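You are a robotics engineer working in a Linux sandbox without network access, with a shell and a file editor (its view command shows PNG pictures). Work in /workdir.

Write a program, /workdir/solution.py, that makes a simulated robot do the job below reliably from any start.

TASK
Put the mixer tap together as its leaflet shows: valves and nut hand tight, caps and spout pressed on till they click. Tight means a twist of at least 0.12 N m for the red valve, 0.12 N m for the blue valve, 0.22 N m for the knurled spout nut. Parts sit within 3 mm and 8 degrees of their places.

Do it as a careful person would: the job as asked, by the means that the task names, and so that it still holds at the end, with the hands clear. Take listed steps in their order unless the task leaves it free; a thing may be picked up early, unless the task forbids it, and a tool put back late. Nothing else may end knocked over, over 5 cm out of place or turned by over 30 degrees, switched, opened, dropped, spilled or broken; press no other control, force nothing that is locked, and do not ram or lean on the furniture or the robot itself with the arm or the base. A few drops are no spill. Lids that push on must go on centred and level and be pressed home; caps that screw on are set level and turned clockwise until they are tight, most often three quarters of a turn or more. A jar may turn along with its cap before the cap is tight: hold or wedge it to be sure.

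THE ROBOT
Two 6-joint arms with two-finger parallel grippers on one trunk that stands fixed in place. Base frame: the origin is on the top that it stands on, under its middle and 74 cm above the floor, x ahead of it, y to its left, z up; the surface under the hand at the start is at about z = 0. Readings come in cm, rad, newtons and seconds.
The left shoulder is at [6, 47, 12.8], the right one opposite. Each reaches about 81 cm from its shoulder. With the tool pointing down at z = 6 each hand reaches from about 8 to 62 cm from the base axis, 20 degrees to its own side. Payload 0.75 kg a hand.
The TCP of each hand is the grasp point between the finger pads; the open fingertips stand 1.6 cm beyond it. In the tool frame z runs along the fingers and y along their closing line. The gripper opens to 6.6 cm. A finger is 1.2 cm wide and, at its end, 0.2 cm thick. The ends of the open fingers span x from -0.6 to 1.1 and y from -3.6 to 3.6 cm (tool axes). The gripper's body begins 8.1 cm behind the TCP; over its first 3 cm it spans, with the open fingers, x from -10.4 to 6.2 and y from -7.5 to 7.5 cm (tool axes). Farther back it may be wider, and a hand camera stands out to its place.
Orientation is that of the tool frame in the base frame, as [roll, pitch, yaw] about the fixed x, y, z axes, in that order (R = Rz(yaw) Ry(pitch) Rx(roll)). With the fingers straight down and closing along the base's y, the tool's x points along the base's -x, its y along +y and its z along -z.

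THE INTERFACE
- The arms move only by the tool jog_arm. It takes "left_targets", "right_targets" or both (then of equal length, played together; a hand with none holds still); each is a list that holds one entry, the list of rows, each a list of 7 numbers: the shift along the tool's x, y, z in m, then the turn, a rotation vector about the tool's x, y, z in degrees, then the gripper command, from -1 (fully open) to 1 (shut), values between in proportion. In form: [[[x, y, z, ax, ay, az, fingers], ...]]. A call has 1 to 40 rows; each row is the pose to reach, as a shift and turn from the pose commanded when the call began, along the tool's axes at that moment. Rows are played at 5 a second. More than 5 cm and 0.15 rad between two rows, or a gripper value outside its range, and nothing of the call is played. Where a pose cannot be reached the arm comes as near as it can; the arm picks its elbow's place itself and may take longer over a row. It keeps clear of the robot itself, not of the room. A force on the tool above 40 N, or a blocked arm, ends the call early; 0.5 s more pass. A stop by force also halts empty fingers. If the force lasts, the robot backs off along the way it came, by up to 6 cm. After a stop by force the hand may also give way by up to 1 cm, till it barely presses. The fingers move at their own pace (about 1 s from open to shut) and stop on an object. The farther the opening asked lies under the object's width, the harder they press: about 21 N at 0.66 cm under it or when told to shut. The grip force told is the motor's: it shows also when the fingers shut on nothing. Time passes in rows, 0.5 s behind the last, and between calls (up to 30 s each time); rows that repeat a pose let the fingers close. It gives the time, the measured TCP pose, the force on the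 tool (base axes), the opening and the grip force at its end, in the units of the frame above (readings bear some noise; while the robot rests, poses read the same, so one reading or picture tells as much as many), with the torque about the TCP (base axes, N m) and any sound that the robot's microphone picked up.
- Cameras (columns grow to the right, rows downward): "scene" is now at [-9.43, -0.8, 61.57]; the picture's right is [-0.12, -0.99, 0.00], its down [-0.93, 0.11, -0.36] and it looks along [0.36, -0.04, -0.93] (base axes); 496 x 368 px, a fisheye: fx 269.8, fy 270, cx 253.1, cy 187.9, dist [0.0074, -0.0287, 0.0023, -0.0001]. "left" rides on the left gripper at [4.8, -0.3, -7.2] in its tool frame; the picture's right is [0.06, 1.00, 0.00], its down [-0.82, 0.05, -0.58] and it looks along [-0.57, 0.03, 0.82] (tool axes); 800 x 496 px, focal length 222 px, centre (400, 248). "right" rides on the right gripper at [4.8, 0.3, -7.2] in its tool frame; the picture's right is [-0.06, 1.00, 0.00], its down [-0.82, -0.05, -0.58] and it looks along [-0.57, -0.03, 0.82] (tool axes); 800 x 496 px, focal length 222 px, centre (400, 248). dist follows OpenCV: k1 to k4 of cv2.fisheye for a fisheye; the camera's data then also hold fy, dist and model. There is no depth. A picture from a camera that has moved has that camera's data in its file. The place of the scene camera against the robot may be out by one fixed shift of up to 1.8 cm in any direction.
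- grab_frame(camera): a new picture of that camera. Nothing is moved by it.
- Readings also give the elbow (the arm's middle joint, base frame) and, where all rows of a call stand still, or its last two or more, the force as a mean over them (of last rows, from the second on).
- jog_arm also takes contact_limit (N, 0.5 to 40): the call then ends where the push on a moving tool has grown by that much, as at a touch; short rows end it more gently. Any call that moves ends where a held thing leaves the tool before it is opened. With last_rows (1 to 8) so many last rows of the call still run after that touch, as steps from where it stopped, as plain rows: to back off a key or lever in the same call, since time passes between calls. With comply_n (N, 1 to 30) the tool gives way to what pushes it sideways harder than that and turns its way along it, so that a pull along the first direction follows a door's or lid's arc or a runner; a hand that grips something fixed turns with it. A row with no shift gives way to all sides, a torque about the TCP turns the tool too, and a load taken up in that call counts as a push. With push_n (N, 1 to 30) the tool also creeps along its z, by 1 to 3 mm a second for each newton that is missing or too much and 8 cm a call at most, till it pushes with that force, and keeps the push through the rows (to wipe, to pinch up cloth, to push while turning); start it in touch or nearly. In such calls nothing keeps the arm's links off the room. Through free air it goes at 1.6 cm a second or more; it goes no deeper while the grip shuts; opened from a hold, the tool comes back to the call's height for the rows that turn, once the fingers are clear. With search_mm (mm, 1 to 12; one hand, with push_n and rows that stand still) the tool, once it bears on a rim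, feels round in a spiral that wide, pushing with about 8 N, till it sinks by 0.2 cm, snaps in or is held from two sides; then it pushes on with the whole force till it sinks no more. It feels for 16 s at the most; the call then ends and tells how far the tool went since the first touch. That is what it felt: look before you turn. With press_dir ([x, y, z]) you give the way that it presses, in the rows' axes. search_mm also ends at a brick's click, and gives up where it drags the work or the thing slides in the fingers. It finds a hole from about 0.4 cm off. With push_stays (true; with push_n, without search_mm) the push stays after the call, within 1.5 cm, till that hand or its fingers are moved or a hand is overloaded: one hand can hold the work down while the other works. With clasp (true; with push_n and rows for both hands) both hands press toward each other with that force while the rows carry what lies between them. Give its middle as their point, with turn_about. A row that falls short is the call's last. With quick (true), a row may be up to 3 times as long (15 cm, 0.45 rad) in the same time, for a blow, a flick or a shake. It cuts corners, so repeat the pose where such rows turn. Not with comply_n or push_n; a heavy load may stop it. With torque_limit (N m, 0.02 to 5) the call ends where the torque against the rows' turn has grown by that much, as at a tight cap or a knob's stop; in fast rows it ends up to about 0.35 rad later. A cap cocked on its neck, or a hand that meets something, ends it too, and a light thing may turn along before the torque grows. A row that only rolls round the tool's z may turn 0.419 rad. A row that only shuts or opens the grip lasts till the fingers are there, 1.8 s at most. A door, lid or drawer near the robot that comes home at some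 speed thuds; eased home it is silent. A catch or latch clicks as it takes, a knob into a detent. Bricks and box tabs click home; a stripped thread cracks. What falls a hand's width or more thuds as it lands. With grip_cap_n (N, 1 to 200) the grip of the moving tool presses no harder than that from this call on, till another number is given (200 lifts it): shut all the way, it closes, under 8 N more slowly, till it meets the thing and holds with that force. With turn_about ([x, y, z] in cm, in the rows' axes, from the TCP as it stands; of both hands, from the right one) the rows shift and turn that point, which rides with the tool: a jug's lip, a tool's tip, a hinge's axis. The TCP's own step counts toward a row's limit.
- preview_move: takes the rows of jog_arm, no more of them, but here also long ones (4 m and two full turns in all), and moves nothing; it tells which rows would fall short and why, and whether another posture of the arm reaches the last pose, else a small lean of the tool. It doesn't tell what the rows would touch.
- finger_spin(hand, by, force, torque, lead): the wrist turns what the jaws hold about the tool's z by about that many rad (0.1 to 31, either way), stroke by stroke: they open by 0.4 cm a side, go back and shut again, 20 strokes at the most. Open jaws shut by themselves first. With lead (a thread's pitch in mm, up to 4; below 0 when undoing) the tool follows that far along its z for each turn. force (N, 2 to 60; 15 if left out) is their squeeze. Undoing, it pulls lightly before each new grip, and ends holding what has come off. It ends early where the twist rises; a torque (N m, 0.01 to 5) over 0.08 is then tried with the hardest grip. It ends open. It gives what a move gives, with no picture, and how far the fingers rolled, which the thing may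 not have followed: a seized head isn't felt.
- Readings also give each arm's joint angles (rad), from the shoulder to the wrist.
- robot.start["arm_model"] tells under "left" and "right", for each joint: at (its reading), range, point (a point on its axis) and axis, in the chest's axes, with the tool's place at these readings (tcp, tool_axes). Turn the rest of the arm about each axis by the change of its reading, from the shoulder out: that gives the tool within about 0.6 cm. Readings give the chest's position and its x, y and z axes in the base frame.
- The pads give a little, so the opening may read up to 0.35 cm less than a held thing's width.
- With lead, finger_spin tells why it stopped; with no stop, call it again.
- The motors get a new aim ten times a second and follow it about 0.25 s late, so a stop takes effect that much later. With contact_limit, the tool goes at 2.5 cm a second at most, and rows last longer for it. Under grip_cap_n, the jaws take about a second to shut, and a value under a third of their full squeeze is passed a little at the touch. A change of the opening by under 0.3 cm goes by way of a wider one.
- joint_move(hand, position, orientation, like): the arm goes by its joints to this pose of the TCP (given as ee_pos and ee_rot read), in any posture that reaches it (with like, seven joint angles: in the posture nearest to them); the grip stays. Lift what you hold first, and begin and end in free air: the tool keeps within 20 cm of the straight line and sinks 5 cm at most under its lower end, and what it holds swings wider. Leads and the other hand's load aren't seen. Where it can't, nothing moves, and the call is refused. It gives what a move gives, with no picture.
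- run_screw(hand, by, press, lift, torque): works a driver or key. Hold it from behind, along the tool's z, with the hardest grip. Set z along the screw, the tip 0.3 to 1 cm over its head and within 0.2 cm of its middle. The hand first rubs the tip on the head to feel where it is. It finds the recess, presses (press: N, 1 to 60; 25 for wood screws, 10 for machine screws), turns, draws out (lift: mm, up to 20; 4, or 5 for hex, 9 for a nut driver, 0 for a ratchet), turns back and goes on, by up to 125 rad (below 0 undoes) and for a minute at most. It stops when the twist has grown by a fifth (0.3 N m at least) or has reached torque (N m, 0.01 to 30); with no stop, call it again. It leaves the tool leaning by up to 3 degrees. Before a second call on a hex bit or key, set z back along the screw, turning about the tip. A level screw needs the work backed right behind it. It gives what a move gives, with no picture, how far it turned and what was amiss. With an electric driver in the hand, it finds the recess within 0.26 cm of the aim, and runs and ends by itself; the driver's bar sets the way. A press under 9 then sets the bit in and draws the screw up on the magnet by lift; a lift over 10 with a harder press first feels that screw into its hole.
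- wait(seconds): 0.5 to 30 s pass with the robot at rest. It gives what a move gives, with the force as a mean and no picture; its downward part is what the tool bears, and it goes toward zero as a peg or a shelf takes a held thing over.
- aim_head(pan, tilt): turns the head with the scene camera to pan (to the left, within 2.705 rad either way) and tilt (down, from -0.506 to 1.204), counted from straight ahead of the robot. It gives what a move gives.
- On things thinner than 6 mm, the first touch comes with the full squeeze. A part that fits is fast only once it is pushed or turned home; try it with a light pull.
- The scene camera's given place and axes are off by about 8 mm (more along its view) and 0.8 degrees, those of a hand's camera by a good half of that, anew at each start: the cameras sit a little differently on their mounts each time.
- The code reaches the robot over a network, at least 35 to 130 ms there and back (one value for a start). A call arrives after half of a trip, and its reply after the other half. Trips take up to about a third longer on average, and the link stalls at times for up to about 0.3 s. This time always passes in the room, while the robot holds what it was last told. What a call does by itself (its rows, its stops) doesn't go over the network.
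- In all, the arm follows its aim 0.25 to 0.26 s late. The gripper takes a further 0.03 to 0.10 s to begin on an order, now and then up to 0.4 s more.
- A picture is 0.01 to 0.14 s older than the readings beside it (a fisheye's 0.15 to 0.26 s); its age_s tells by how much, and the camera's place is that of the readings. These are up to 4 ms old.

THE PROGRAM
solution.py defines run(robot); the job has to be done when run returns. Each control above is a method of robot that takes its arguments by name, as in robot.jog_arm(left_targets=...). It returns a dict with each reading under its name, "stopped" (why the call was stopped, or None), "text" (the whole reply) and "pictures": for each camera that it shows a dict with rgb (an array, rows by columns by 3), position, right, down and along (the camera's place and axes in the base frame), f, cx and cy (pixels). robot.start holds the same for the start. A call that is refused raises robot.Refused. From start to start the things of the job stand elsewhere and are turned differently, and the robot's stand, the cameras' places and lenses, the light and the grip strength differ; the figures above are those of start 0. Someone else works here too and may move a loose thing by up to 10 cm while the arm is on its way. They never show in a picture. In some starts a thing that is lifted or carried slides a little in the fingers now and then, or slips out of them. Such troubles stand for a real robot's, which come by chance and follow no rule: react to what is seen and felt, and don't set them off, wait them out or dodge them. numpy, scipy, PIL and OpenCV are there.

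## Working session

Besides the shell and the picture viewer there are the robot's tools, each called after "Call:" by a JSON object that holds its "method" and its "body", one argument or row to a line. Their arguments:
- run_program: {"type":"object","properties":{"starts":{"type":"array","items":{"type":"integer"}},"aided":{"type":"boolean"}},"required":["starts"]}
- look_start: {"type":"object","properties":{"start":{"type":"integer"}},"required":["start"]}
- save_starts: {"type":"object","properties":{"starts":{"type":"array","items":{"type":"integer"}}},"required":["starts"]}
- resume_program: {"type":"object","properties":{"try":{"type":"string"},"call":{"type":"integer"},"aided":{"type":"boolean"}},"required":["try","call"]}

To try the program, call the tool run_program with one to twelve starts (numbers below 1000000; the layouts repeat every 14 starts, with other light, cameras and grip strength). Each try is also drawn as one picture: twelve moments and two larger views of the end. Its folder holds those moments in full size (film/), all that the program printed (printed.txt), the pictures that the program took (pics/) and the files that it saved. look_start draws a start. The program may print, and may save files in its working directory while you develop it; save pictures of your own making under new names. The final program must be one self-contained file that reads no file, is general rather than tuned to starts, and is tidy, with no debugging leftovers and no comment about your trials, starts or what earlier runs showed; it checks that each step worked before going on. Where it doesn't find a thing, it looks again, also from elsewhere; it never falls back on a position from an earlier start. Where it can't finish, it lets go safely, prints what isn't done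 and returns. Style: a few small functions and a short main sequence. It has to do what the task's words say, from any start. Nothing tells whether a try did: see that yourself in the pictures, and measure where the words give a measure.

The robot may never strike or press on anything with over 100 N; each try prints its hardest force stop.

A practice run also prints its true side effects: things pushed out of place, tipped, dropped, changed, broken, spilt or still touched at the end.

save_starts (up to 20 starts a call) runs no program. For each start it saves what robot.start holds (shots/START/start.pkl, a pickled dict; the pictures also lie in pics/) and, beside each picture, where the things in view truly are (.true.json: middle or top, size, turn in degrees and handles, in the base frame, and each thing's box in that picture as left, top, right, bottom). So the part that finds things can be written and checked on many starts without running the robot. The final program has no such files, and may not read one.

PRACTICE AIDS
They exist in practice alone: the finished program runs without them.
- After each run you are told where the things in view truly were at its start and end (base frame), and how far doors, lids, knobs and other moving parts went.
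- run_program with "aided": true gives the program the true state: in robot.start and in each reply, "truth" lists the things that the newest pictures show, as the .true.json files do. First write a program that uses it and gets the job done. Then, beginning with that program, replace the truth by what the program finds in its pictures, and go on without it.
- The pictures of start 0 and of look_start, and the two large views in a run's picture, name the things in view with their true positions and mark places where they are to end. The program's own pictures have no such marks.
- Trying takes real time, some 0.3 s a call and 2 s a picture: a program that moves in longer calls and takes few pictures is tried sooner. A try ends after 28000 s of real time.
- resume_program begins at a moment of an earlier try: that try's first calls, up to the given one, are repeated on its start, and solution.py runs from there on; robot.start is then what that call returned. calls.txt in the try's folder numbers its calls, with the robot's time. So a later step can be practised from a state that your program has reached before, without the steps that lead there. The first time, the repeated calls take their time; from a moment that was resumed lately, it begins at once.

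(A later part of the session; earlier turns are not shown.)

```bash
cd /workdir; ls -R runs/003_start0; head -c 3500 runs/003_start0/printed.txt; cat runs/003_start0/calls.txt | cut -c1-300
```

```text
runs/003_start0:
calls.txt
film
film.png
pics
printed.txt
solution.py

runs/003_start0/film:
00_0s.png
01_0s.png
02_0s.png
03_5s.png
04_5s.png
05_5s.png
06_5s.png
07_5s.png
08_5s.png
09_10s.png
10_10s.png
11_10s.png

runs/003_start0/pics:
000_left.json
000_left.png
000_right.json
000_right.png
000_scene.json
000_scene.png
003_left.json
003_left.png
006_left.json
006_left.png
008_left.json
008_left.png
010_left.json
010_left.png
012_left.json
012_left.png
['stopped', 'text', 'time', 'left_ee_pos', 'left_ee_rot', 'left_contact_force', 'left_wrist_torque', 'left_width', 'left_grasp_force', 'left_joint angles', 'left_elbow', 'right_ee_pos', 'right_ee_rot', 'right_contact_force', 'right_wrist_torque', 'right_width', 'right_grasp_force', 'right_joint angles', 'right_elbow', 'chest position', 'chest axes', 'head pan, tilt', 'truth', 'pictures', 'arm_model']
[{'name': 'cover plate', 'centre': [5.1, -15.7, 0.7], 'size': [24.6, 5.2, 1.3], 'yaw': -164.0, 'tilt': 0, 'foot_top_z': [0.0, 1.3]}, {'name': 'valve seat', 'centre': [20.8, -32.0, 0.7], 'size': [1.7, 1.7, 1.4], 'yaw': -116.0, 'tilt': 0, 'foot_top_z': [0.0, 1.4]}, {'name': 'seal ring', 'centre': [42.8, 27.4, 1.7], 'size': [3.4, 3.4, 0.4], 'yaw': -94.0, 'tilt': 0, 'foot_top_z': [1.5, 1.9]}, {'name': 'valve seat', 'centre': [19.4, -5.2, 0.7], 'size': [1.7, 1.7, 1.4], 'yaw': -65.0, 'tilt': 0, 'foot_top_z': [0.0, 1.4]}, {'name': 'seal ring', 'centre': [42.6, 22.2, 1.7], 'size': [3.4, 3.4, 0.4], 'yaw': -95.0, 'tilt': 0, 'foot_top_z': [1.5, 1.9]}, {'name': 'flow limiter', 'centre': [23.1, 6.5, 0.7], 'size': [1.7, 1.7, 1.4], 'yaw':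 135.0, 'tilt': 0, 'foot_top_z': [0.0, 1.4]}, {'name': 'seal ring', 'centre': [42.2, 14.8, 1.7], 'size': [3.4, 3.4, 0.4], 'yaw': -90.0, 'tilt': 0, 'foot_top_z': [1.5, 1.9]}, {'name': 'valve shroud', 'centre': [5.0, 23.1, 2.5], 'size': [4.4, 4.4, 5.0], 'yaw': -180.0, 'tilt': 0, 'foot_top_z': [0.0, 5.0]}, {'name': 'cross handle', 'centre': [27.6, 26.6, 1.0], 'size': [5.8, 5.8, 2.0], 'yaw': 172.0, 'tilt': 0, 'foot_top_z': [0.0, 2.0]}, {'name': 'valve shroud', 'centre': [27.3, 18.2, 2.5], 'size': [4.4, 4.4, 5.0], 'yaw': -65.0, 'tilt': 0, 'foot_top_z': [0.0, 5.0]}, {'name': 'cross handle', 'centre': [44.6, -1.9, 1.0], 'size': [5.8, 5.8, 2.0], 'yaw': 100.0, 'tilt': 0, 'foot_top_z': [0.0, 2.0]}, {'name': 'red valve', 'centre': [11.2, -3.1, 3.3], 'size': [3.1, 3.1, 6.6], 'yaw': -10.0, 'tilt': 0, 'foot_top_z': [0.0, 6.6]}, {'name': 'red index cap', 'centre': [0.3, -29.4, 0.6], 'size': [2.2, 2.2, 1.2], 'yaw': -83.0, 'tilt': 0, 'foot_top_z': [0.0, 1.3]}, {'name': 'blue valve', 'centre': [49.5, -16.4, 3.3], 'size': [3.1, 3.1, 6.6], 'yaw': 79.0, 'tilt': 0, 'foot_top_z': [0.0, 6.6]}, {'name': 'blue index cap', 'centre': [13.0, -26.8, 0.6], 'size': [2.2, 2.2, 1.2], 'yaw': -113.0, 'tilt': 0, 'foot_top_z': [0.0, 1.3]}, {'name': 'knurled spout nut', 'centre': [40.2, -34.2, 1.6], 'size': [4.4, 4.4, 3.2], 'yaw': -13.0, 'tilt': 0, 'foot_top_z': [0.0, 3.2]}]
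/workdir/runs/003_start0 ['.link', 'solution.py', 'printed.txt', 'pics'] True
time: 1.4
left_ee_pos: [28.9, 3.04, 23.62]
left_ee_rot: [3.13, -0.003, 3.14]
left_contact_force: [1.0, -1.0, 0.2]
left_wrist_torque: [0.0, 0.04, -0.01]
left_width: 6.6
left_grasp_force: 0.1
left_joint angles: [1.091, 0.565, 0.0, 0.712, -0.002, 1.878, 1.089]
left_elbow: [15.69, 28.61, 34.73]
right_ee_pos: [33.38, -34.77, 29.69]
right_ee_rot: [-3.135, -0.009, -3.14]
right_contact_force: [4.3, 1.7, 3.3]
right_wrist_torque: [0.04, -0.14, -0.05]
right_width: 6.59
right_grasp_force: 0.1
right_joint angles: [0.422, -0.168, 0.0, 1.527, -0.002, 1.792, 0.421]
right_elbow: [6.99, -46.55, 43.43]
right joints allow a turn about the tool's z of: [2.618, -3.316]
chest position: [0.01, 0.02, 12.79]
chest axes: [[1.0, 0.0, 0.0], [0.0, 1.0, 0.0], [0.0, 0.0, 1.0]]
head pan, tilt: [-0.12, 1.201] ['stopped', 'text', 'time', 'left_ee_pos', 'left_ee_rot', 'left_contact_force', 'left_wrist_torque', 'left_width', 'left_grasp_force', 'lef1 1.4 s jog_arm
2 3.8 s jog_arm
3 3.9 s grab_frame
4 5.4 s jog_arm
5 5.6 s grab_frame
6 6.8 s jog_arm
7 7.0 s grab_frame
8 8.4 s jog_arm
9 8.6 s grab_frame
10 9.4 s jog_arm
11 9.6 s grab_frame
```

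View /workdir/runs/003_start0/film.png

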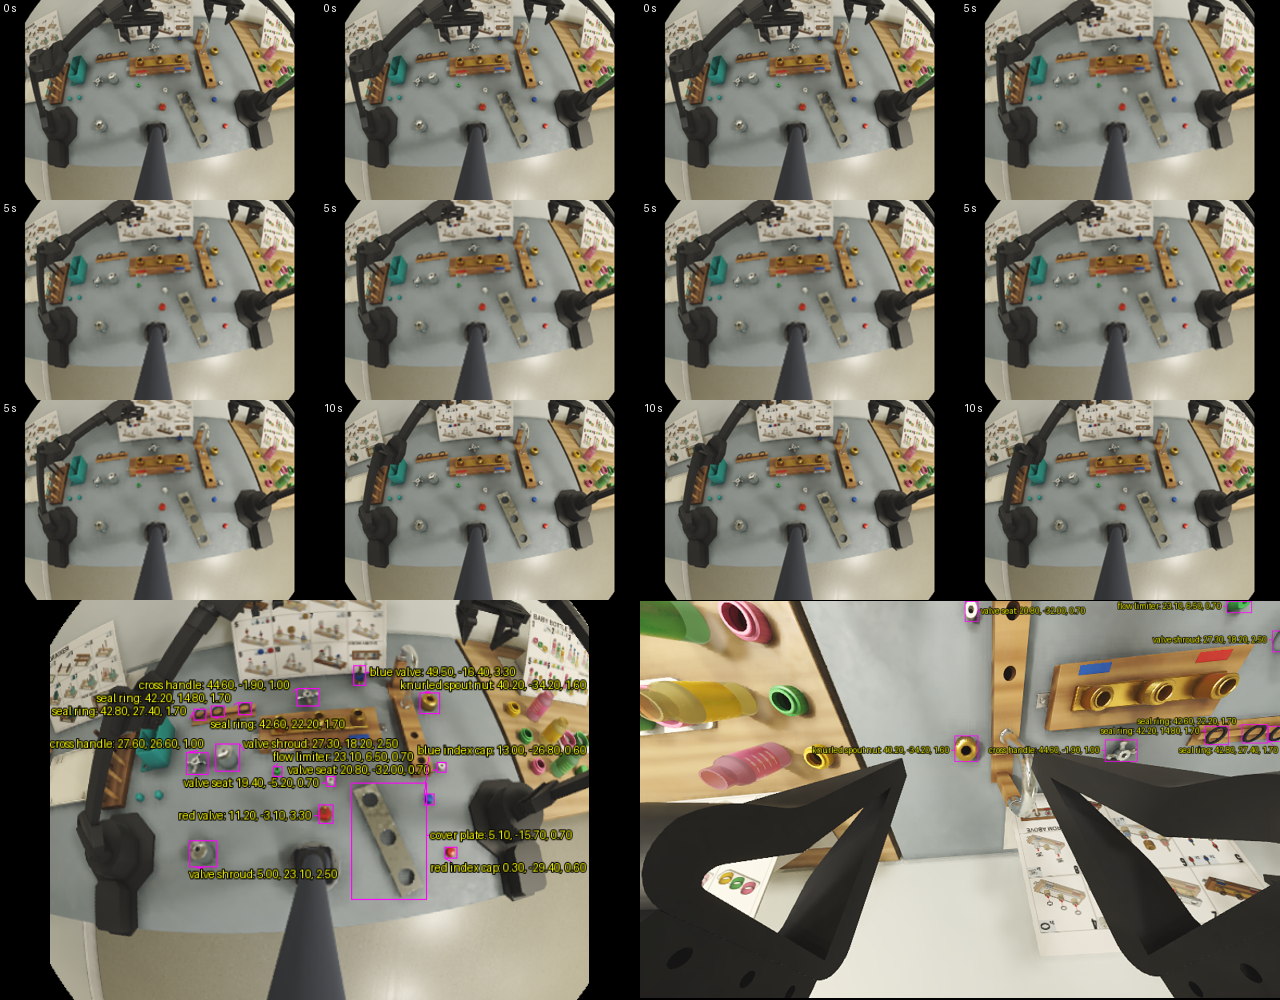

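```bash
cd /workdir; python3 - <<'E'
import cv2,numpy as np
ims=[cv2.imread(f'runs/003_start0/pics/{n:03d}_left.png')[::-1,::-1] for n in (3,6,8,10)]
cv2.imwrite('tmp/a.png',np.vstack([np.hstack(ims[:2]),np.hstack(ims[2:])]))
E
```

```text
(no output)
```

View /workdir/tmp/a.png

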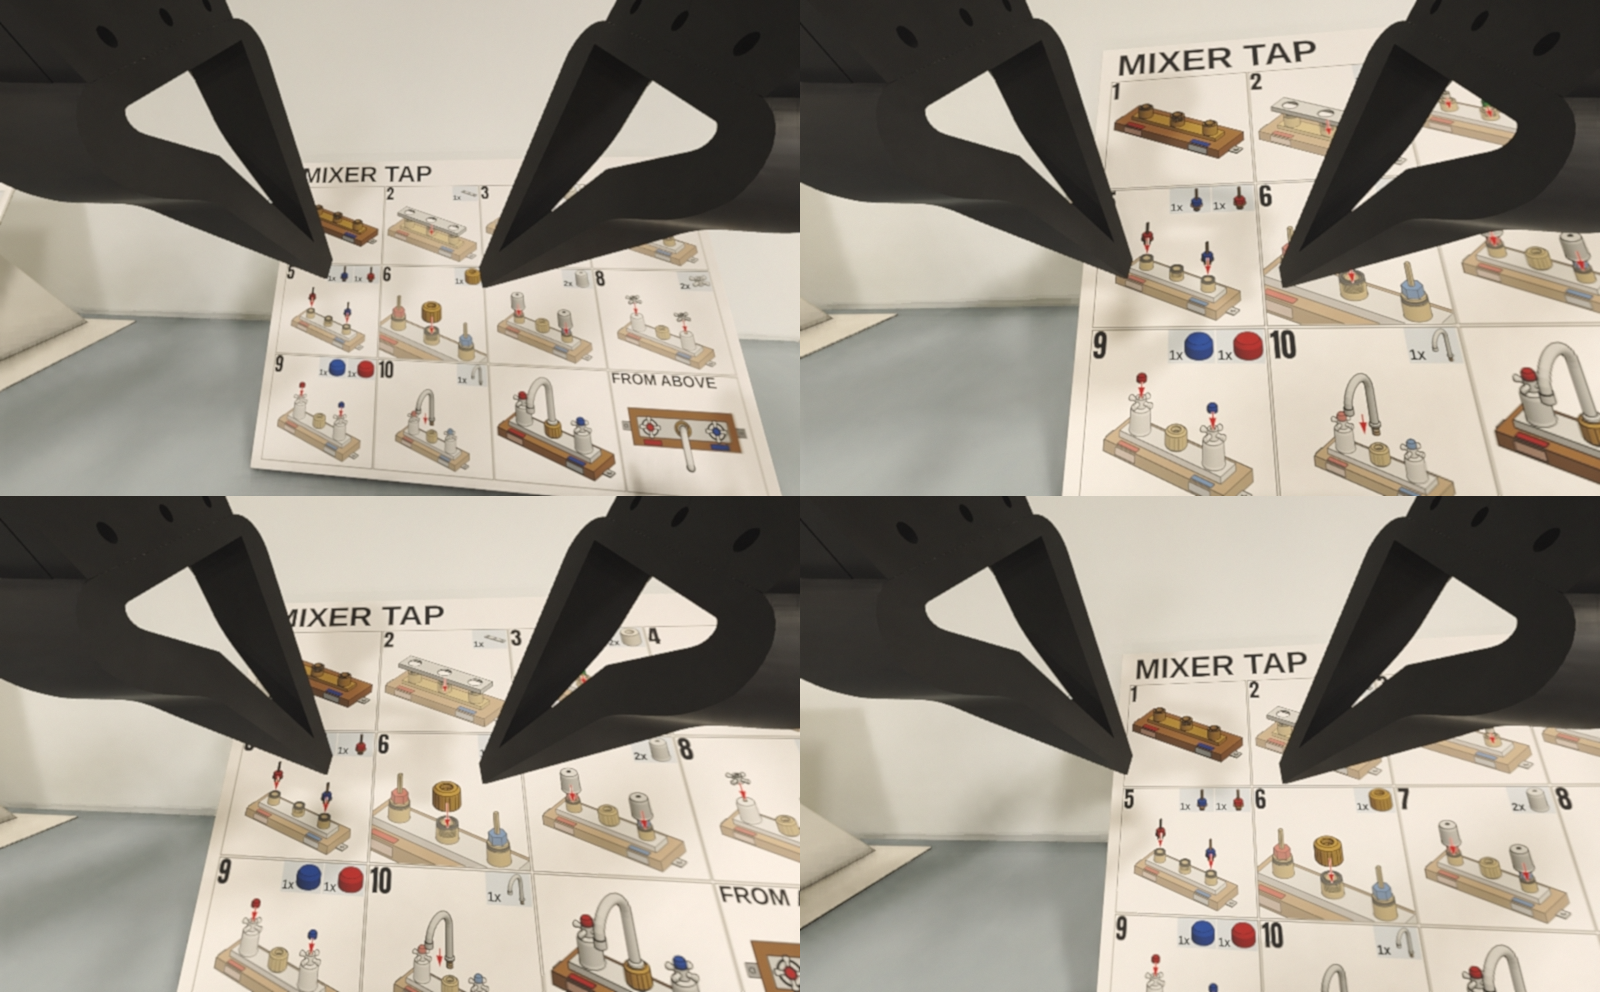

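```bash
cd /workdir; cat > solution.py <<'E'
import numpy as np, pickle
from scipy.spatial.transform import Rotation as Rot
def Rof(r): return Rot.from_euler('xyz', r).as_matrix()
def run(robot):
    s=robot.start
    cmd={h:(np.array(s[h+'_ee_pos']),Rof(s[h+'_ee_rot'])) for h in('left','right')}
    def go(hand,p,R,g=-1):
        p0,R0=cmd[hand]
        d=R0.T@(np.array(p)-p0)/100; rv=Rot.from_matrix(R0.T@R).as_rotvec()
        n=int(max(np.linalg.norm(d)/0.03,np.linalg.norm(rv)/0.1))+1
        rows=[list(d*(i+1)/n)+list(np.degrees(rv)*(i+1)/n)+[g] for i in range(n)]
        rows+= [rows[-1]]*2
        r=robot.jog_arm(**{hand+'_targets':[rows]}); cmd[hand]=(np.array(p,float),R)
        print(hand,p,r[hand+'_ee_pos'],np.degrees(Rot.from_matrix(Rof(r[hand+'_ee_rot'])@R.T).as_rotvec()).round(2),r[hand+'_contact_force'],[k for k in r if 'reach' in k],r['stopped'])
        return r
    D=np.diag([-1.,1,-1])
    def O(tilt=0,yaw=0): return Rot.from_euler('z',yaw,degrees=True).as_matrix()@Rot.from_euler('y',-tilt,degrees=True).as_matrix()@D
    def pic(h):
        r=robot.grab_frame(camera=h); print([(t['name'],t['centre'],t['size'],t['yaw']) for t in r.get('truth',[]) if 'name' in t and not any(w in t['name'] for w in ('ring','valve','cap','handle','plate'))])
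    go('left',[30,30,25],D)
    go('right',[35,-15,28],D)
    for p,t in (([54,-12,28],45),([56,-10,26],55),([54,-17,14],45),([54,-12,12],45)):
        go('right',p,O(t)); pic('right')
    go('right',[45,-12,20],O(0))
    for p,t,y in (([37,-8,10],0,0),([33,-8,7],-20,0),([26,-6,5],20,0),([30,-15,9],10,40),([30,-20,18],20,-40),([20,-8,8],0,180-60),([14,-8,10],0,60),([10,-20,7],0,30)):
        go('right',p,O(t,y)); pic('right')
    go('right',[25,-35,25],D)
    for p,t,y in (([42,18,6],0,0),([36,18,4],25,0),([28,22,9],0,0),([20,22,6],25,0),([36,6,9],0,-30),([25,6,5],0,-30)):
        go('left',p,O(t,y)); pic('left')
E
```

```text
(no output)
```

Call:
{"method": "run_program", "body": {
  "starts": [0],
  "aided": true
}}

```text
start 0: the program ran to its end; ended at 59 s after 40 calls; force stops 0; side effects: none; picture: runs/004_start0/film.png
truly, at the start (base frame, cm): cover plate middle [5.1, -15.7, 0.7], turned -164.0 degrees; valve seat middle [20.8, -32.0, 0.7], turned -116.0 degrees; seal ring middle [42.8, 27.4, 1.7], turned -94.0 degrees; valve seat middle [19.4, -5.2, 0.7], turned -65.0 degrees; seal ring middle [42.6, 22.2, 1.7], turned -95.0 degrees; flow limiter middle [23.1, 6.5, 0.7], turned 135.0 degrees; seal ring middle [42.2, 14.8, 1.7], turned -90.0 degrees; valve shroud middle [5.0, 23.1, 2.5], turned -180.0 degrees; cross handle middle [27.6, 26.6, 1.0], turned 172.0 degrees; valve shroud middle [27.3, 18.2, 2.5], turned -65.0 degrees; cross handle middle [44.6, -1.9, 1.0], turned 100.0 degrees; red valve middle [11.2, -3.1, 3.3], turned -10.0 degrees; red index cap middle [0.3, -29.4, 0.6], turned -83.0 degrees; blue valve middle [49.5, -16.4, 3.3], turned 79.0 degrees; blue index cap middle [13.0, -26.8, 0.6], turned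 -113.0 degrees; knurled spout nut middle [40.2, -34.2, 1.6], turned -13.0 degrees
truly, at the end (base frame, cm): cover plate middle [5.1, -15.7, 0.7], turned -164.0 degrees; valve seat middle [20.8, -32.0, 0.7], turned -116.0 degrees; seal ring middle [42.8, 27.4, 1.7], turned -94.0 degrees; valve seat middle [19.4, -5.2, 0.7], turned -65.0 degrees; seal ring middle [42.6, 22.2, 1.7], turned -95.0 degrees; flow limiter middle [23.1, 6.5, 0.7], turned 135.0 degrees; seal ring middle [42.2, 14.8, 1.7], turned -90.0 degrees; valve shroud middle [5.0, 23.1, 2.5], turned -180.0 degrees; cross handle middle [27.6, 26.6, 1.0], turned 172.0 degrees; valve shroud middle [27.3, 18.2, 2.5], turned -65.0 degrees; cross handle middle [44.6, -1.9, 1.0], turned 100.0 degrees; red valve middle [11.2, -3.1, 3.3], turned -10.0 degrees; red index cap middle [0.3, -29.4, 0.6], turned -83.0 degrees; blue valve middle [49.5, -16.4, 3.3], turned 79.0 degrees; blue index cap middle [13.0, -26.8, 0.6], turned -113.0 degrees; knurled spout nut middle [40.2, -34.2, 1.6], turned -13.0 degrees
 1.4], 135.0), ('knurled spout nut', [40.2, -34.2, 1.6], [4.4, 4.4, 3.2], -13.0)]
right [30, -15, 9] [30.11, -14.85, 8.27] [-0.96  0.13 -0.08] [3.6, 6.2, -1.5] [] None
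[('flow limiter', [23.1, 6.5, 0.7], [1.7, 1.7, 1.4], 135.0), ('knurled spout nut', [40.2, -34.2, 1.6], [4.4, 4.4, 3.2], -13.0)]
right [30, -20, 18] [29.89, -20.02, 17.28] [-0.87  0.43  0.31] [0.2, -1.0, -3.1] [] None
[('flow limiter', [23.1, 6.5, 0.7], [1.7, 1.7, 1.4], 135.0), ('knurled spout nut', [40.2, -34.2, 1.6], [4.4, 4.4, 3.2], -13.0)]
right [20, -8, 8] [20.2, -8.27, 8.0] [-0.33 -0.69 -0.5 ] [-1.6, -5.4, -0.8] [] None
[('flow limiter', [23.1, 6.5, 0.7], [1.7, 1.7, 1.4], 135.0), ('knurled spout nut', [40.2, -34.2, 1.6], [4.4, 4.4, 3.2], -13.0)]
right [14, -8, 10] [14.31, -7.86, 9.07] [-1.19 -0.35  0.2 ] [2.3, 6.6, -2.4] [] None
[('flow limiter', [23.1, 6.5, 0.7], [1.7, 1.7, 1.4], 135.0), ('knurled spout nut', [40.2, -34.2, 1.6], [4.4, 4.4, 3.2], -13.0)]
right [10, -20, 7] [10.32, -19.95, 6.63] [-1.   -0.51  0.11] [0.9, 4.7, -0.7] [] None
[('flow limiter', [23.1, 6.5, 0.7], [1.7, 1.7, 1.4], 135.0), ('knurled spout nut', [40.2, -34.2, 1.6], [4.4, 4.4, 3.2], -13.0)]
right [25, -35, 25] [24.71, -35.13, 24.88] [ 0.21 -0.52 -0.02] [-2.9, -1.9, -4.0] [] None
left [42, 18, 6] [41.81, 18.14, 6.43] [-0.61  0.29 -0.2 ] [-4.8, 4.0, 1.0] [] None
[('flow limiter', [23.1, 6.5, 0.7], [1.7, 1.7, 1.4], 135.0), ('knurled spout nut', [40.2, -34.2, 1.6], [4.4, 4.4, 3.2], -13.0)]
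left [36, 18, 4] [35.99, 18.04, 3.35] [0.76 0.59 0.44] [3.9, -4.2, -1.5] [] None
[('flow limiter', [23.1, 6.5, 0.7], [1.7, 1.7, 1.4], 135.0), ('knurled spout nut', [40.2, -34.2, 1.6], [4.4, 4.4, 3.2], -13.0)]
left [28, 22, 9] [28.01, 21.8, 8.58] [-0.09  0.29  0.09] [3.3, -4.4, -1.9] [] None
[('flow limiter', [23.1, 6.5, 0.7], [1.7, 1.7, 1.4], 135.0), ('knurled spout nut', [40.2, -34.2, 1.6], [4.4, 4.4, 3.2], -13.0)]
left [20, 22, 6] [20.14, 22.0, 5.84] [ 0.08 -0.32  0.24] [1.0, -5.8, -1.9] [] None
[('flow limiter', [23.1, 6.5, 0.7], [1.7, 1.7, 1.4], 135.0), ('knurled spout nut', [40.2, -34.2, 1.6], [4.4, 4.4, 3.2], -13.0)]
left [36, 6, 9] [35.88, 6.1, 9.49] [-0.49 -0.44  0.11] [-4.5, 6.6, -0.7] [] None
[('flow limiter', [23.1, 6.5, 0.7], [1.7, 1.7, 1.4], 135.0), ('knurled spout nut', [40.2, -34.2, 1.6], [4.4, 4.4, 3.2], -13.0)]
left [25, 6, 5] [25.09, 6.09, 4.01] [1.33 0.29 0.05] [3.9, -6.9, -1.0] [] None
[('flow limiter', [23.1, 6.5, 0.7], [1.7, 1.7, 1.4], 135.0), ('knurled spout nut', [40.2, -34.2, 1.6], [4.4, 4.4, 3.2], -13.0)]
```

```bash
cd /workdir; grep -v '^\[(' runs/004_start0/printed.txt | head -12; grep -o "('[a-z ]*', [^)]*)" runs/004_start0/printed.txt | sort | uniq -c; cat > dev/sheet.py <<'E'
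import cv2,numpy as np,sys,glob
def grid(ims,c):
    while len(ims)%c: ims=ims+[np.zeros_like(ims[0])]
    return np.vstack([np.hstack(ims[i:i+c]) for i in range(0,len(ims),c)])
E
python3 - <<'E'
import sys; sys.path.insert(0,'dev')
from sheet import *
fs=[f for f in sorted(glob.glob('runs/004_start0/pics/*.png')) if '000_' not in f]
print(fs)
ims=[cv2.imread(f)[::-1,::-1] for f in fs]
cv2.imwrite('tmp/a.png',grid(ims[:4],2))
cv2.imwrite('tmp/b.png',grid(ims[4:10],2))
cv2.imwrite('tmp/c.png',grid(ims[10:16],2))
E
```

```text
left [30, 30, 25] [30.07, 30.05, 24.62] [-0.09  0.8  -0.09] [4.5, -3.5, 2.5] [] None
right [35, -15, 28] [35.01, -15.25, 28.1] [ 0.09 -0.11 -0.09] [-5.2, -6.2, -5.5] [] None
right [54, -12, 28] [53.7, -11.91, 28.06] [-0.15  0.31  0.18] [-5.9, -5.0, -2.5] [] None
right [56, -10, 26] [56.08, -10.12, 26.66] [ 0.48 -0.29 -0.21] [1.7, 1.5, 2.4] [] None
right [54, -17, 14] [54.09, -16.81, 12.56] [-0.85  1.11 -0.05] [5.1, 6.7, -0.7] [] None
right [54, -12, 12] [53.92, -12.25, 12.05] [0.06 0.19 0.09] [-5.2, -5.1, -0.6] [] None
right [45, -12, 20] [44.79, -11.99, 20.07] [-0.21 -0.29 -0.03] [-9.6, -8.0, -4.5] [] None
right [37, -8, 10] [37.2, -8.02, 8.58] [-1.47  0.69  0.03] [6.8, 7.7, 0.4] [] None
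right [33, -8, 7] [33.37, -8.1, 7.54] [ 0.3  -0.98 -0.31] [-2.9, -5.5, 2.0] [] None
right [26, -6, 5] [26.29, -5.85, 5.49] [ 0.46 -0.51 -0.21] [0.6, 1.5, 1.8] [] None
right [30, -15, 9] [30.11, -14.85, 8.27] [-0.96  0.13 -0.08] [3.6, 6.2, -1.5] [] None
right [30, -20, 18] [29.89, -20.02, 17.28] [-0.87  0.43  0.31] [0.2, -1.0, -3.1] [] None
     18 ('flow limiter', [23.1, 6.5, 0.7], [1.7, 1.7, 1.4], 135.0)
     18 ('knurled spout nut', [40.2, -34.2, 1.6], [4.4, 4.4, 3.2], -13.0)
['runs/004_start0/pics/005_right.png', 'runs/004_start0/pics/007_right.png', 'runs/004_start0/pics/009_right.png', 'runs/004_start0/pics/012_right.png', 'runs/004_start0/pics/015_right.png', 'runs/004_start0/pics/018_right.png', 'runs/004_start0/pics/020_right.png', 'runs/004_start0/pics/023_right.png', 'runs/004_start0/pics/025_right.png', 'runs/004_start0/pics/028_right.png', 'runs/004_start0/pics/030_right.png', 'runs/004_start0/pics/033_right.png', 'runs/004_start0/pics/037_left.png', 'runs/004_start0/pics/039_left.png', 'runs/004_start0/pics/041_left.png', 'runs/004_start0/pics/044_left.png', 'runs/004_start0/pics/046_left.png', 'runs/004_start0/pics/048_left.png']
```

View /workdir/tmp/a.png

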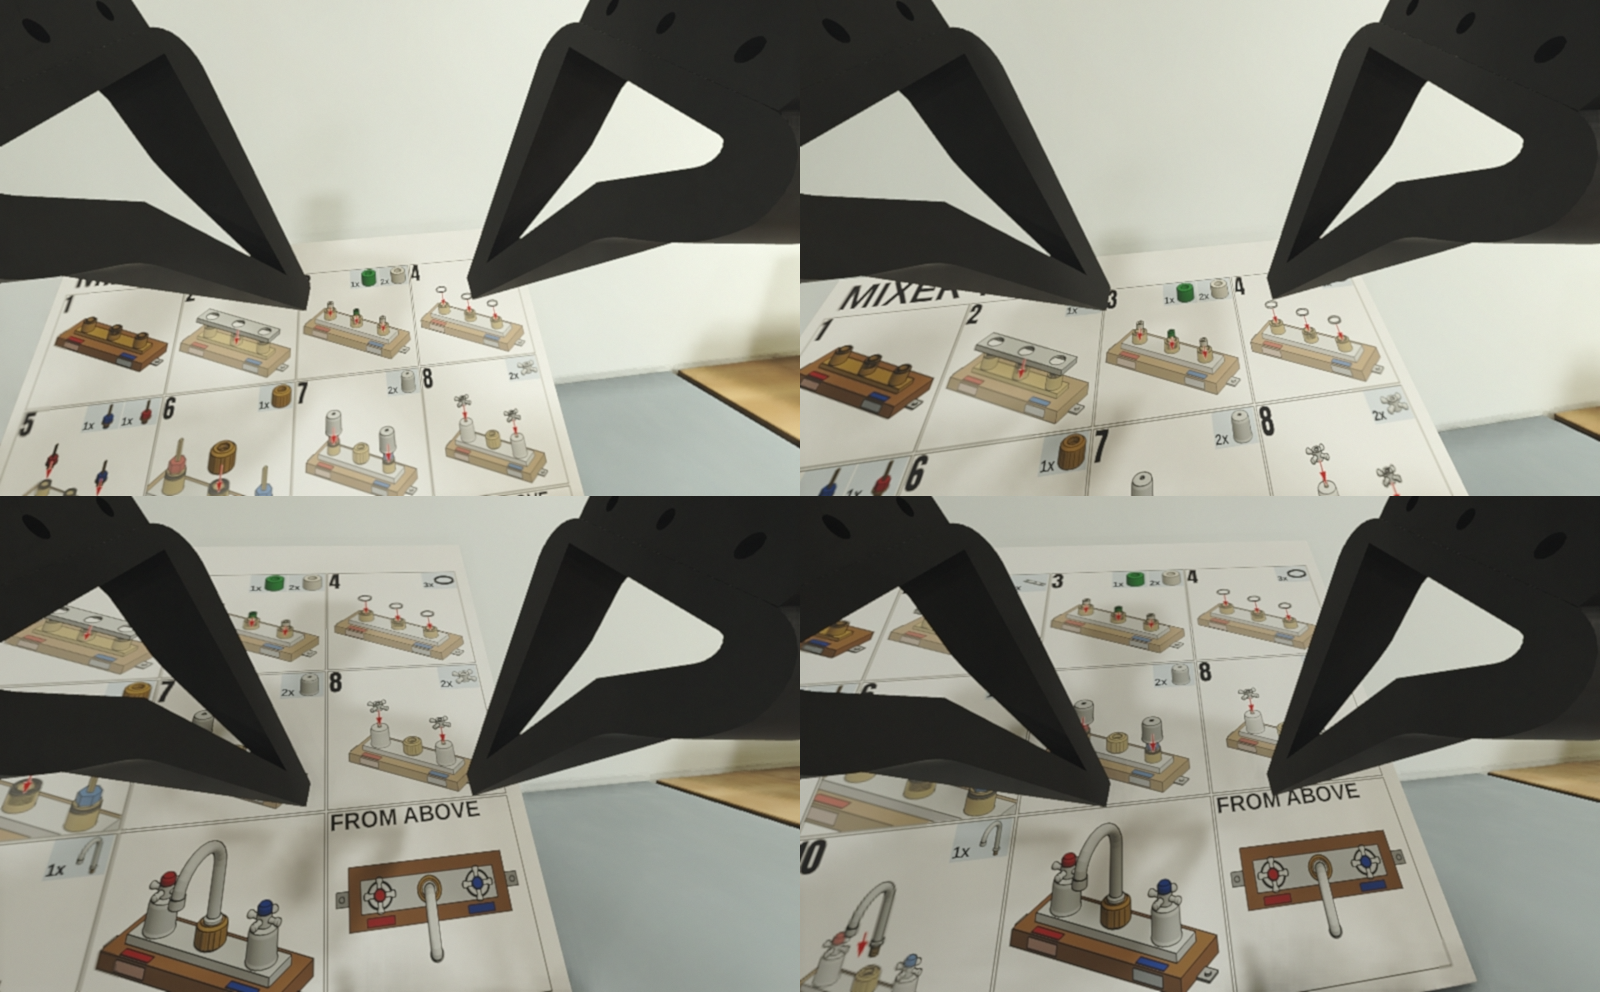

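View /workdir/tmp/b.png

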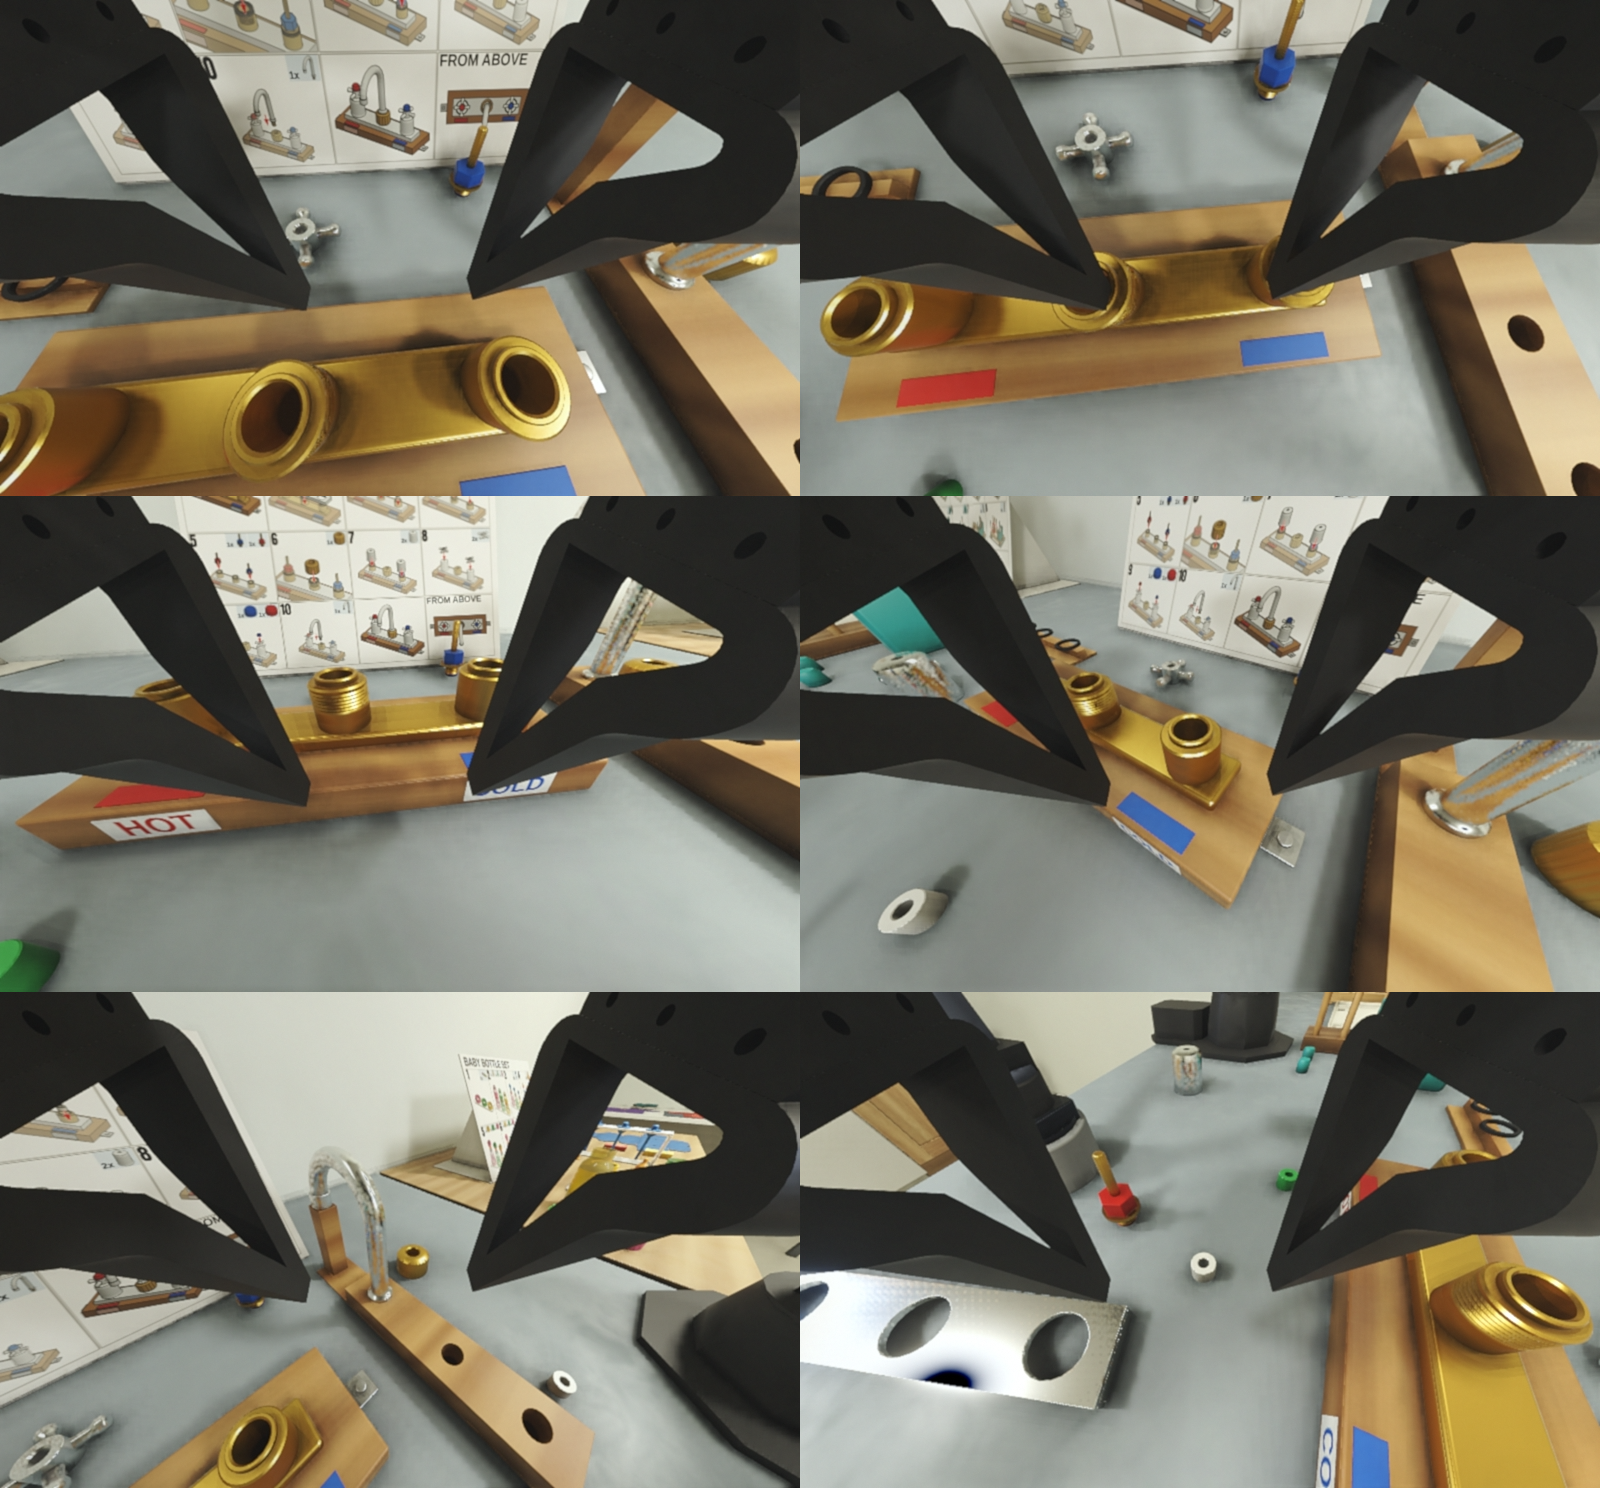

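View /workdir/tmp/c.png

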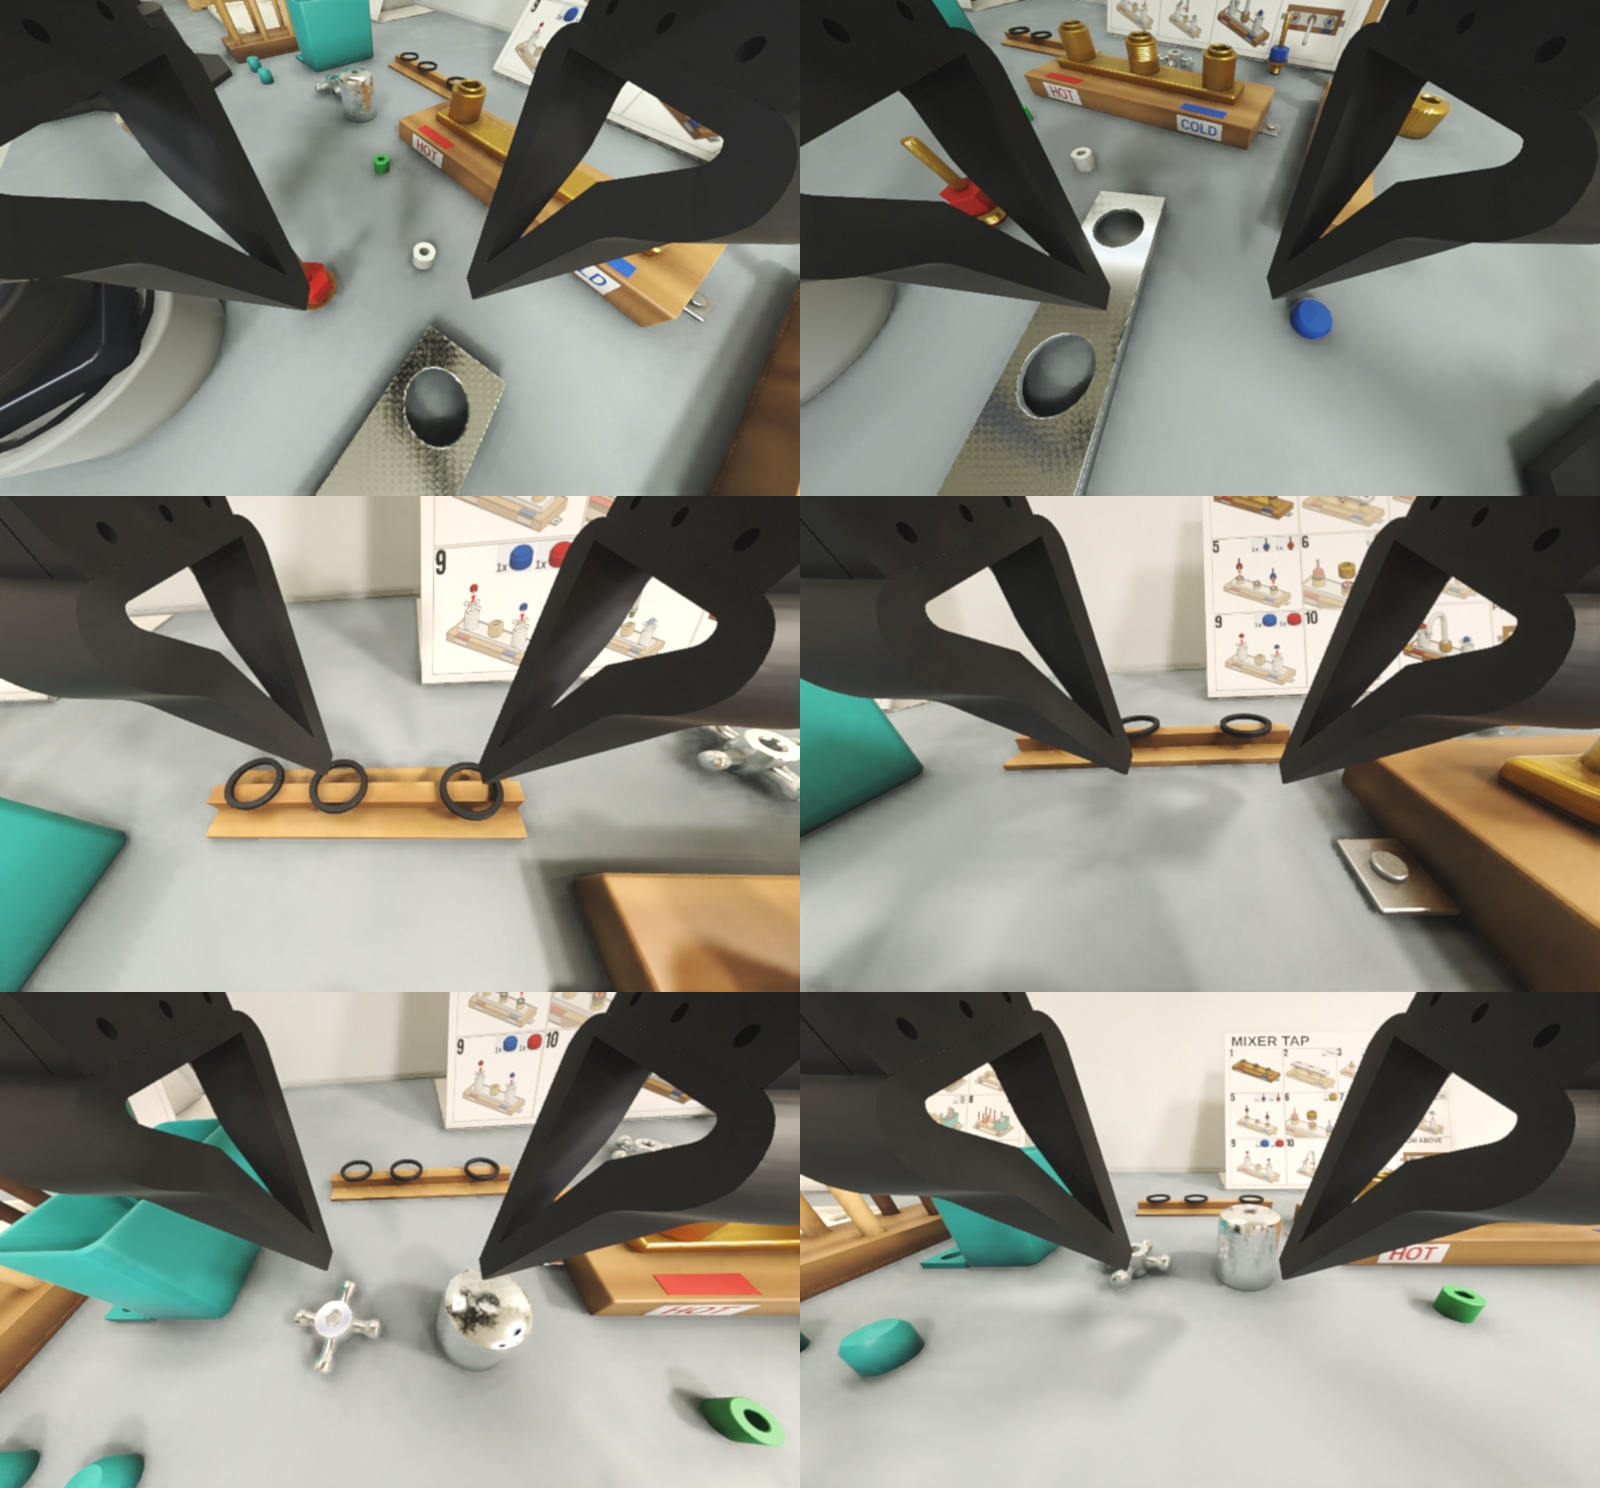

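```bash
cd /workdir
python3 - <<'E'
import pickle,numpy as np
np.set_printoptions(precision=3,suppress=True,linewidth=200)
for i in range(14):
    s=pickle.load(open(f'shots/{i}/start.pkl','rb'))
    out=[]
    for h in ('left','right'):
        m=s['arm_model'][h]; P=np.array(m['point']); 
        out.append((P[1],np.linalg.norm(P[3]-P[1]).round(2),np.linalg.norm(P[5]-P[3]).round(2),np.linalg.norm(np.array(m['tcp'])-P[5]).round(2)))
    p=s['pictures']
    R=lambda h: __import__('scipy.spatial.transform',fromlist=['Rotation']).Rotation.from_euler('xyz',s[h+'_ee_rot']).as_matrix()
    print(i,s['chest position'],out[0][1:],[ (p[h]['f'],p[h]['cx'],p[h]['cy'],p[h]['rgb'].shape, R(h).T@(p[h]['position']-np.array(s[h+'_ee_pos'])), R(h).T@p[h]['along'], R(h).T@p[h]['right']) for h in ('left',)], [k for k in p['left'] if k not in ('position','right','down','along','f','cx','cy','rgb','age_s')],p['scene']['position'],p['scene']['f'],p['scene']['rgb'].shape, out[0][0],out[1][0])
E
```

```text
0 [0.01, 0.02, 12.79] (np.float64(30.58), np.float64(30.01), np.float64(19.98)) [(221.5, 400.0, 248.0, (496, 800, 3), array([ 4.74 , -0.277, -7.181]), array([-0.576,  0.032,  0.817]), array([0.058, 0.998, 0.002]))] [] [-9.43 -0.8  61.57] 269.8 (368, 496, 3) [ 6. 47.  0.] [  6. -47.   0.]
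1 [0.01, -0.02, 12.81] (np.float64(30.59), np.float64(30.0), np.float64(19.98)) [(221.5, 400.0, 248.0, (496, 800, 3), array([ 4.82 , -0.282, -7.181]), array([-0.574,  0.034,  0.818]), array([0.06 , 0.998, 0.   ]))] [] [-8.88 -0.75 61.93] 269.8 (368, 496, 3) [ 6. 47.  0.] [  6. -47.   0.]
2 [0.02, 0.01, 12.82] (np.float64(30.59), np.float64(30.0), np.float64(19.98)) [(221.5, 400.0, 248.0, (496, 800, 3), array([ 4.73 , -0.343, -7.183]), array([-0.577,  0.033,  0.816]), array([0.06 , 0.998, 0.001]))] [] [-7.06 -2.81 64.03] 269.8 (368, 496, 3) [ 6. 47.  0.] [  6. -47.   0.]
3 [-0.01, 0.0, 12.8] (np.float64(30.59), np.float64(30.0), np.float64(19.98)) [(221.5, 400.0, 248.0, (496, 800, 3), array([ 4.765, -0.295, -7.202]), array([-0.576,  0.034,  0.817]), array([0.06 , 0.998, 0.001]))] [] [-9.46  1.02 61.56] 269.8 (368, 496, 3) [ 6. 47.  0.] [  6. -47.   0.]
4 [0.01, 0.01, 12.8] (np.float64(30.58), np.float64(30.01), np.float64(19.98)) [(221.5, 400.0, 248.0, (496, 800, 3), array([ 4.725, -0.301, -7.21 ]), array([-0.573,  0.033,  0.819]), array([0.059, 0.998, 0.002]))] [] [-10.19  -3.18  61.57] 269.8 (368, 496, 3) [ 6. 47.  0.] [  6. -47.   0.]
5 [-0.02, -0.02, 12.8] (np.float64(30.59), np.float64(30.0), np.float64(19.97)) [(221.5, 400.0, 248.0, (496, 800, 3), array([ 4.79 , -0.285, -7.229]), array([-0.575,  0.034,  0.818]), array([0.059, 0.998, 0.   ]))] [] [-9.6  -1.73 61.57] 269.8 (368, 496, 3) [ 6. 47.  0.] [  6. -47.   0.]
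6 [-0.03, -0.0, 12.81] (np.float64(30.59), np.float64(30.0), np.float64(19.97)) [(221.5, 400.0, 248.0, (496, 800, 3), array([ 4.74 , -0.242, -7.17 ]), array([-0.573,  0.034,  0.819]), array([ 0.059,  0.998, -0.   ]))] [] [-9.67 -1.96 61.56] 269.8 (368, 496, 3) [ 6. 47.  0.] [  6. -47.   0.]
7 [-0.0, -0.01, 12.81] (np.float64(30.59), np.float64(30.0), np.float64(19.97)) [(221.5, 400.0, 248.0, (496, 800, 3), array([ 4.78 , -0.226, -7.171]), array([-0.574,  0.034,  0.818]), array([0.062, 0.998, 0.002]))] [] [-6.48  1.83 64.46] 269.8 (368, 496, 3) [ 6. 47.  0.] [  6. -47.   0.]
8 [-0.0, -0.01, 12.8] (np.float64(30.59), np.float64(30.0), np.float64(19.97)) [(221.5, 400.0, 248.0, (496, 800, 3), array([ 4.775, -0.342, -7.172]), array([-0.574,  0.034,  0.818]), array([0.06 , 0.998, 0.   ]))] [] [-6.79 -4.43 65.21] 269.8 (368, 496, 3) [ 6. 47.  0.] [  6. -47.   0.]
9 [-0.02, 0.02, 12.81] (np.float64(30.59), np.float64(30.0), np.float64(19.98)) [(221.5, 400.0, 248.0, (496, 800, 3), array([ 4.81 , -0.306, -7.2  ]), array([-0.574,  0.035,  0.818]), array([0.062, 0.998, 0.   ]))] [] [-6.    0.79 64.93] 269.8 (368, 496, 3) [ 6. 47.  0.] [  6. -47.   0.]
10 [-0.01, -0.01, 12.8] (np.float64(30.58), np.float64(30.0), np.float64(19.97)) [(221.5, 400.0, 248.0, (496, 800, 3), array([ 4.77 , -0.305, -7.202]), array([-0.574,  0.033,  0.818]), array([0.06 , 0.998, 0.001]))] [] [-6.32 -4.31 65.84] 269.8 (368, 496, 3) [ 6. 47.  0.] [  6. -47.   0.]
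11 [0.0, 0.0, 12.79] (np.float64(30.59), np.float64(30.0), np.float64(19.97)) [(221.5, 400.0, 248.0, (496, 800, 3), array([ 4.761, -0.329, -7.191]), array([-0.575,  0.035,  0.817]), array([ 0.059,  0.998, -0.001]))] [] [-9.22 -0.56 61.68] 269.8 (368, 496, 3) [ 6. 47.  0.] [  6. -47.   0.]
12 [0.01, 0.01, 12.78] (np.float64(30.59), np.float64(30.0), np.float64(19.98)) [(221.5, 400.0, 248.0, (496, 800, 3), array([ 4.775, -0.267, -7.191]), array([-0.574,  0.034,  0.818]), array([ 0.059,  0.998, -0.   ]))] [] [-8.63 -0.32 62.09] 269.8 (368, 496, 3) [ 6. 47.  0.] [  6. -47.   0.]
13 [0.0, 0.01, 12.8] (np.float64(30.59), np.float64(30.0), np.float64(19.97)) [(221.5, 400.0, 248.0, (496, 800, 3), array([ 4.79 , -0.254, -7.17 ]), array([-0.575,  0.036,  0.817]), array([ 0.06 ,  0.998, -0.001]))] [] [-6.71 -0.34 63.94] 269.8 (368, 496, 3) [ 6. 47.  0.] [  6. -47.   0.]
```

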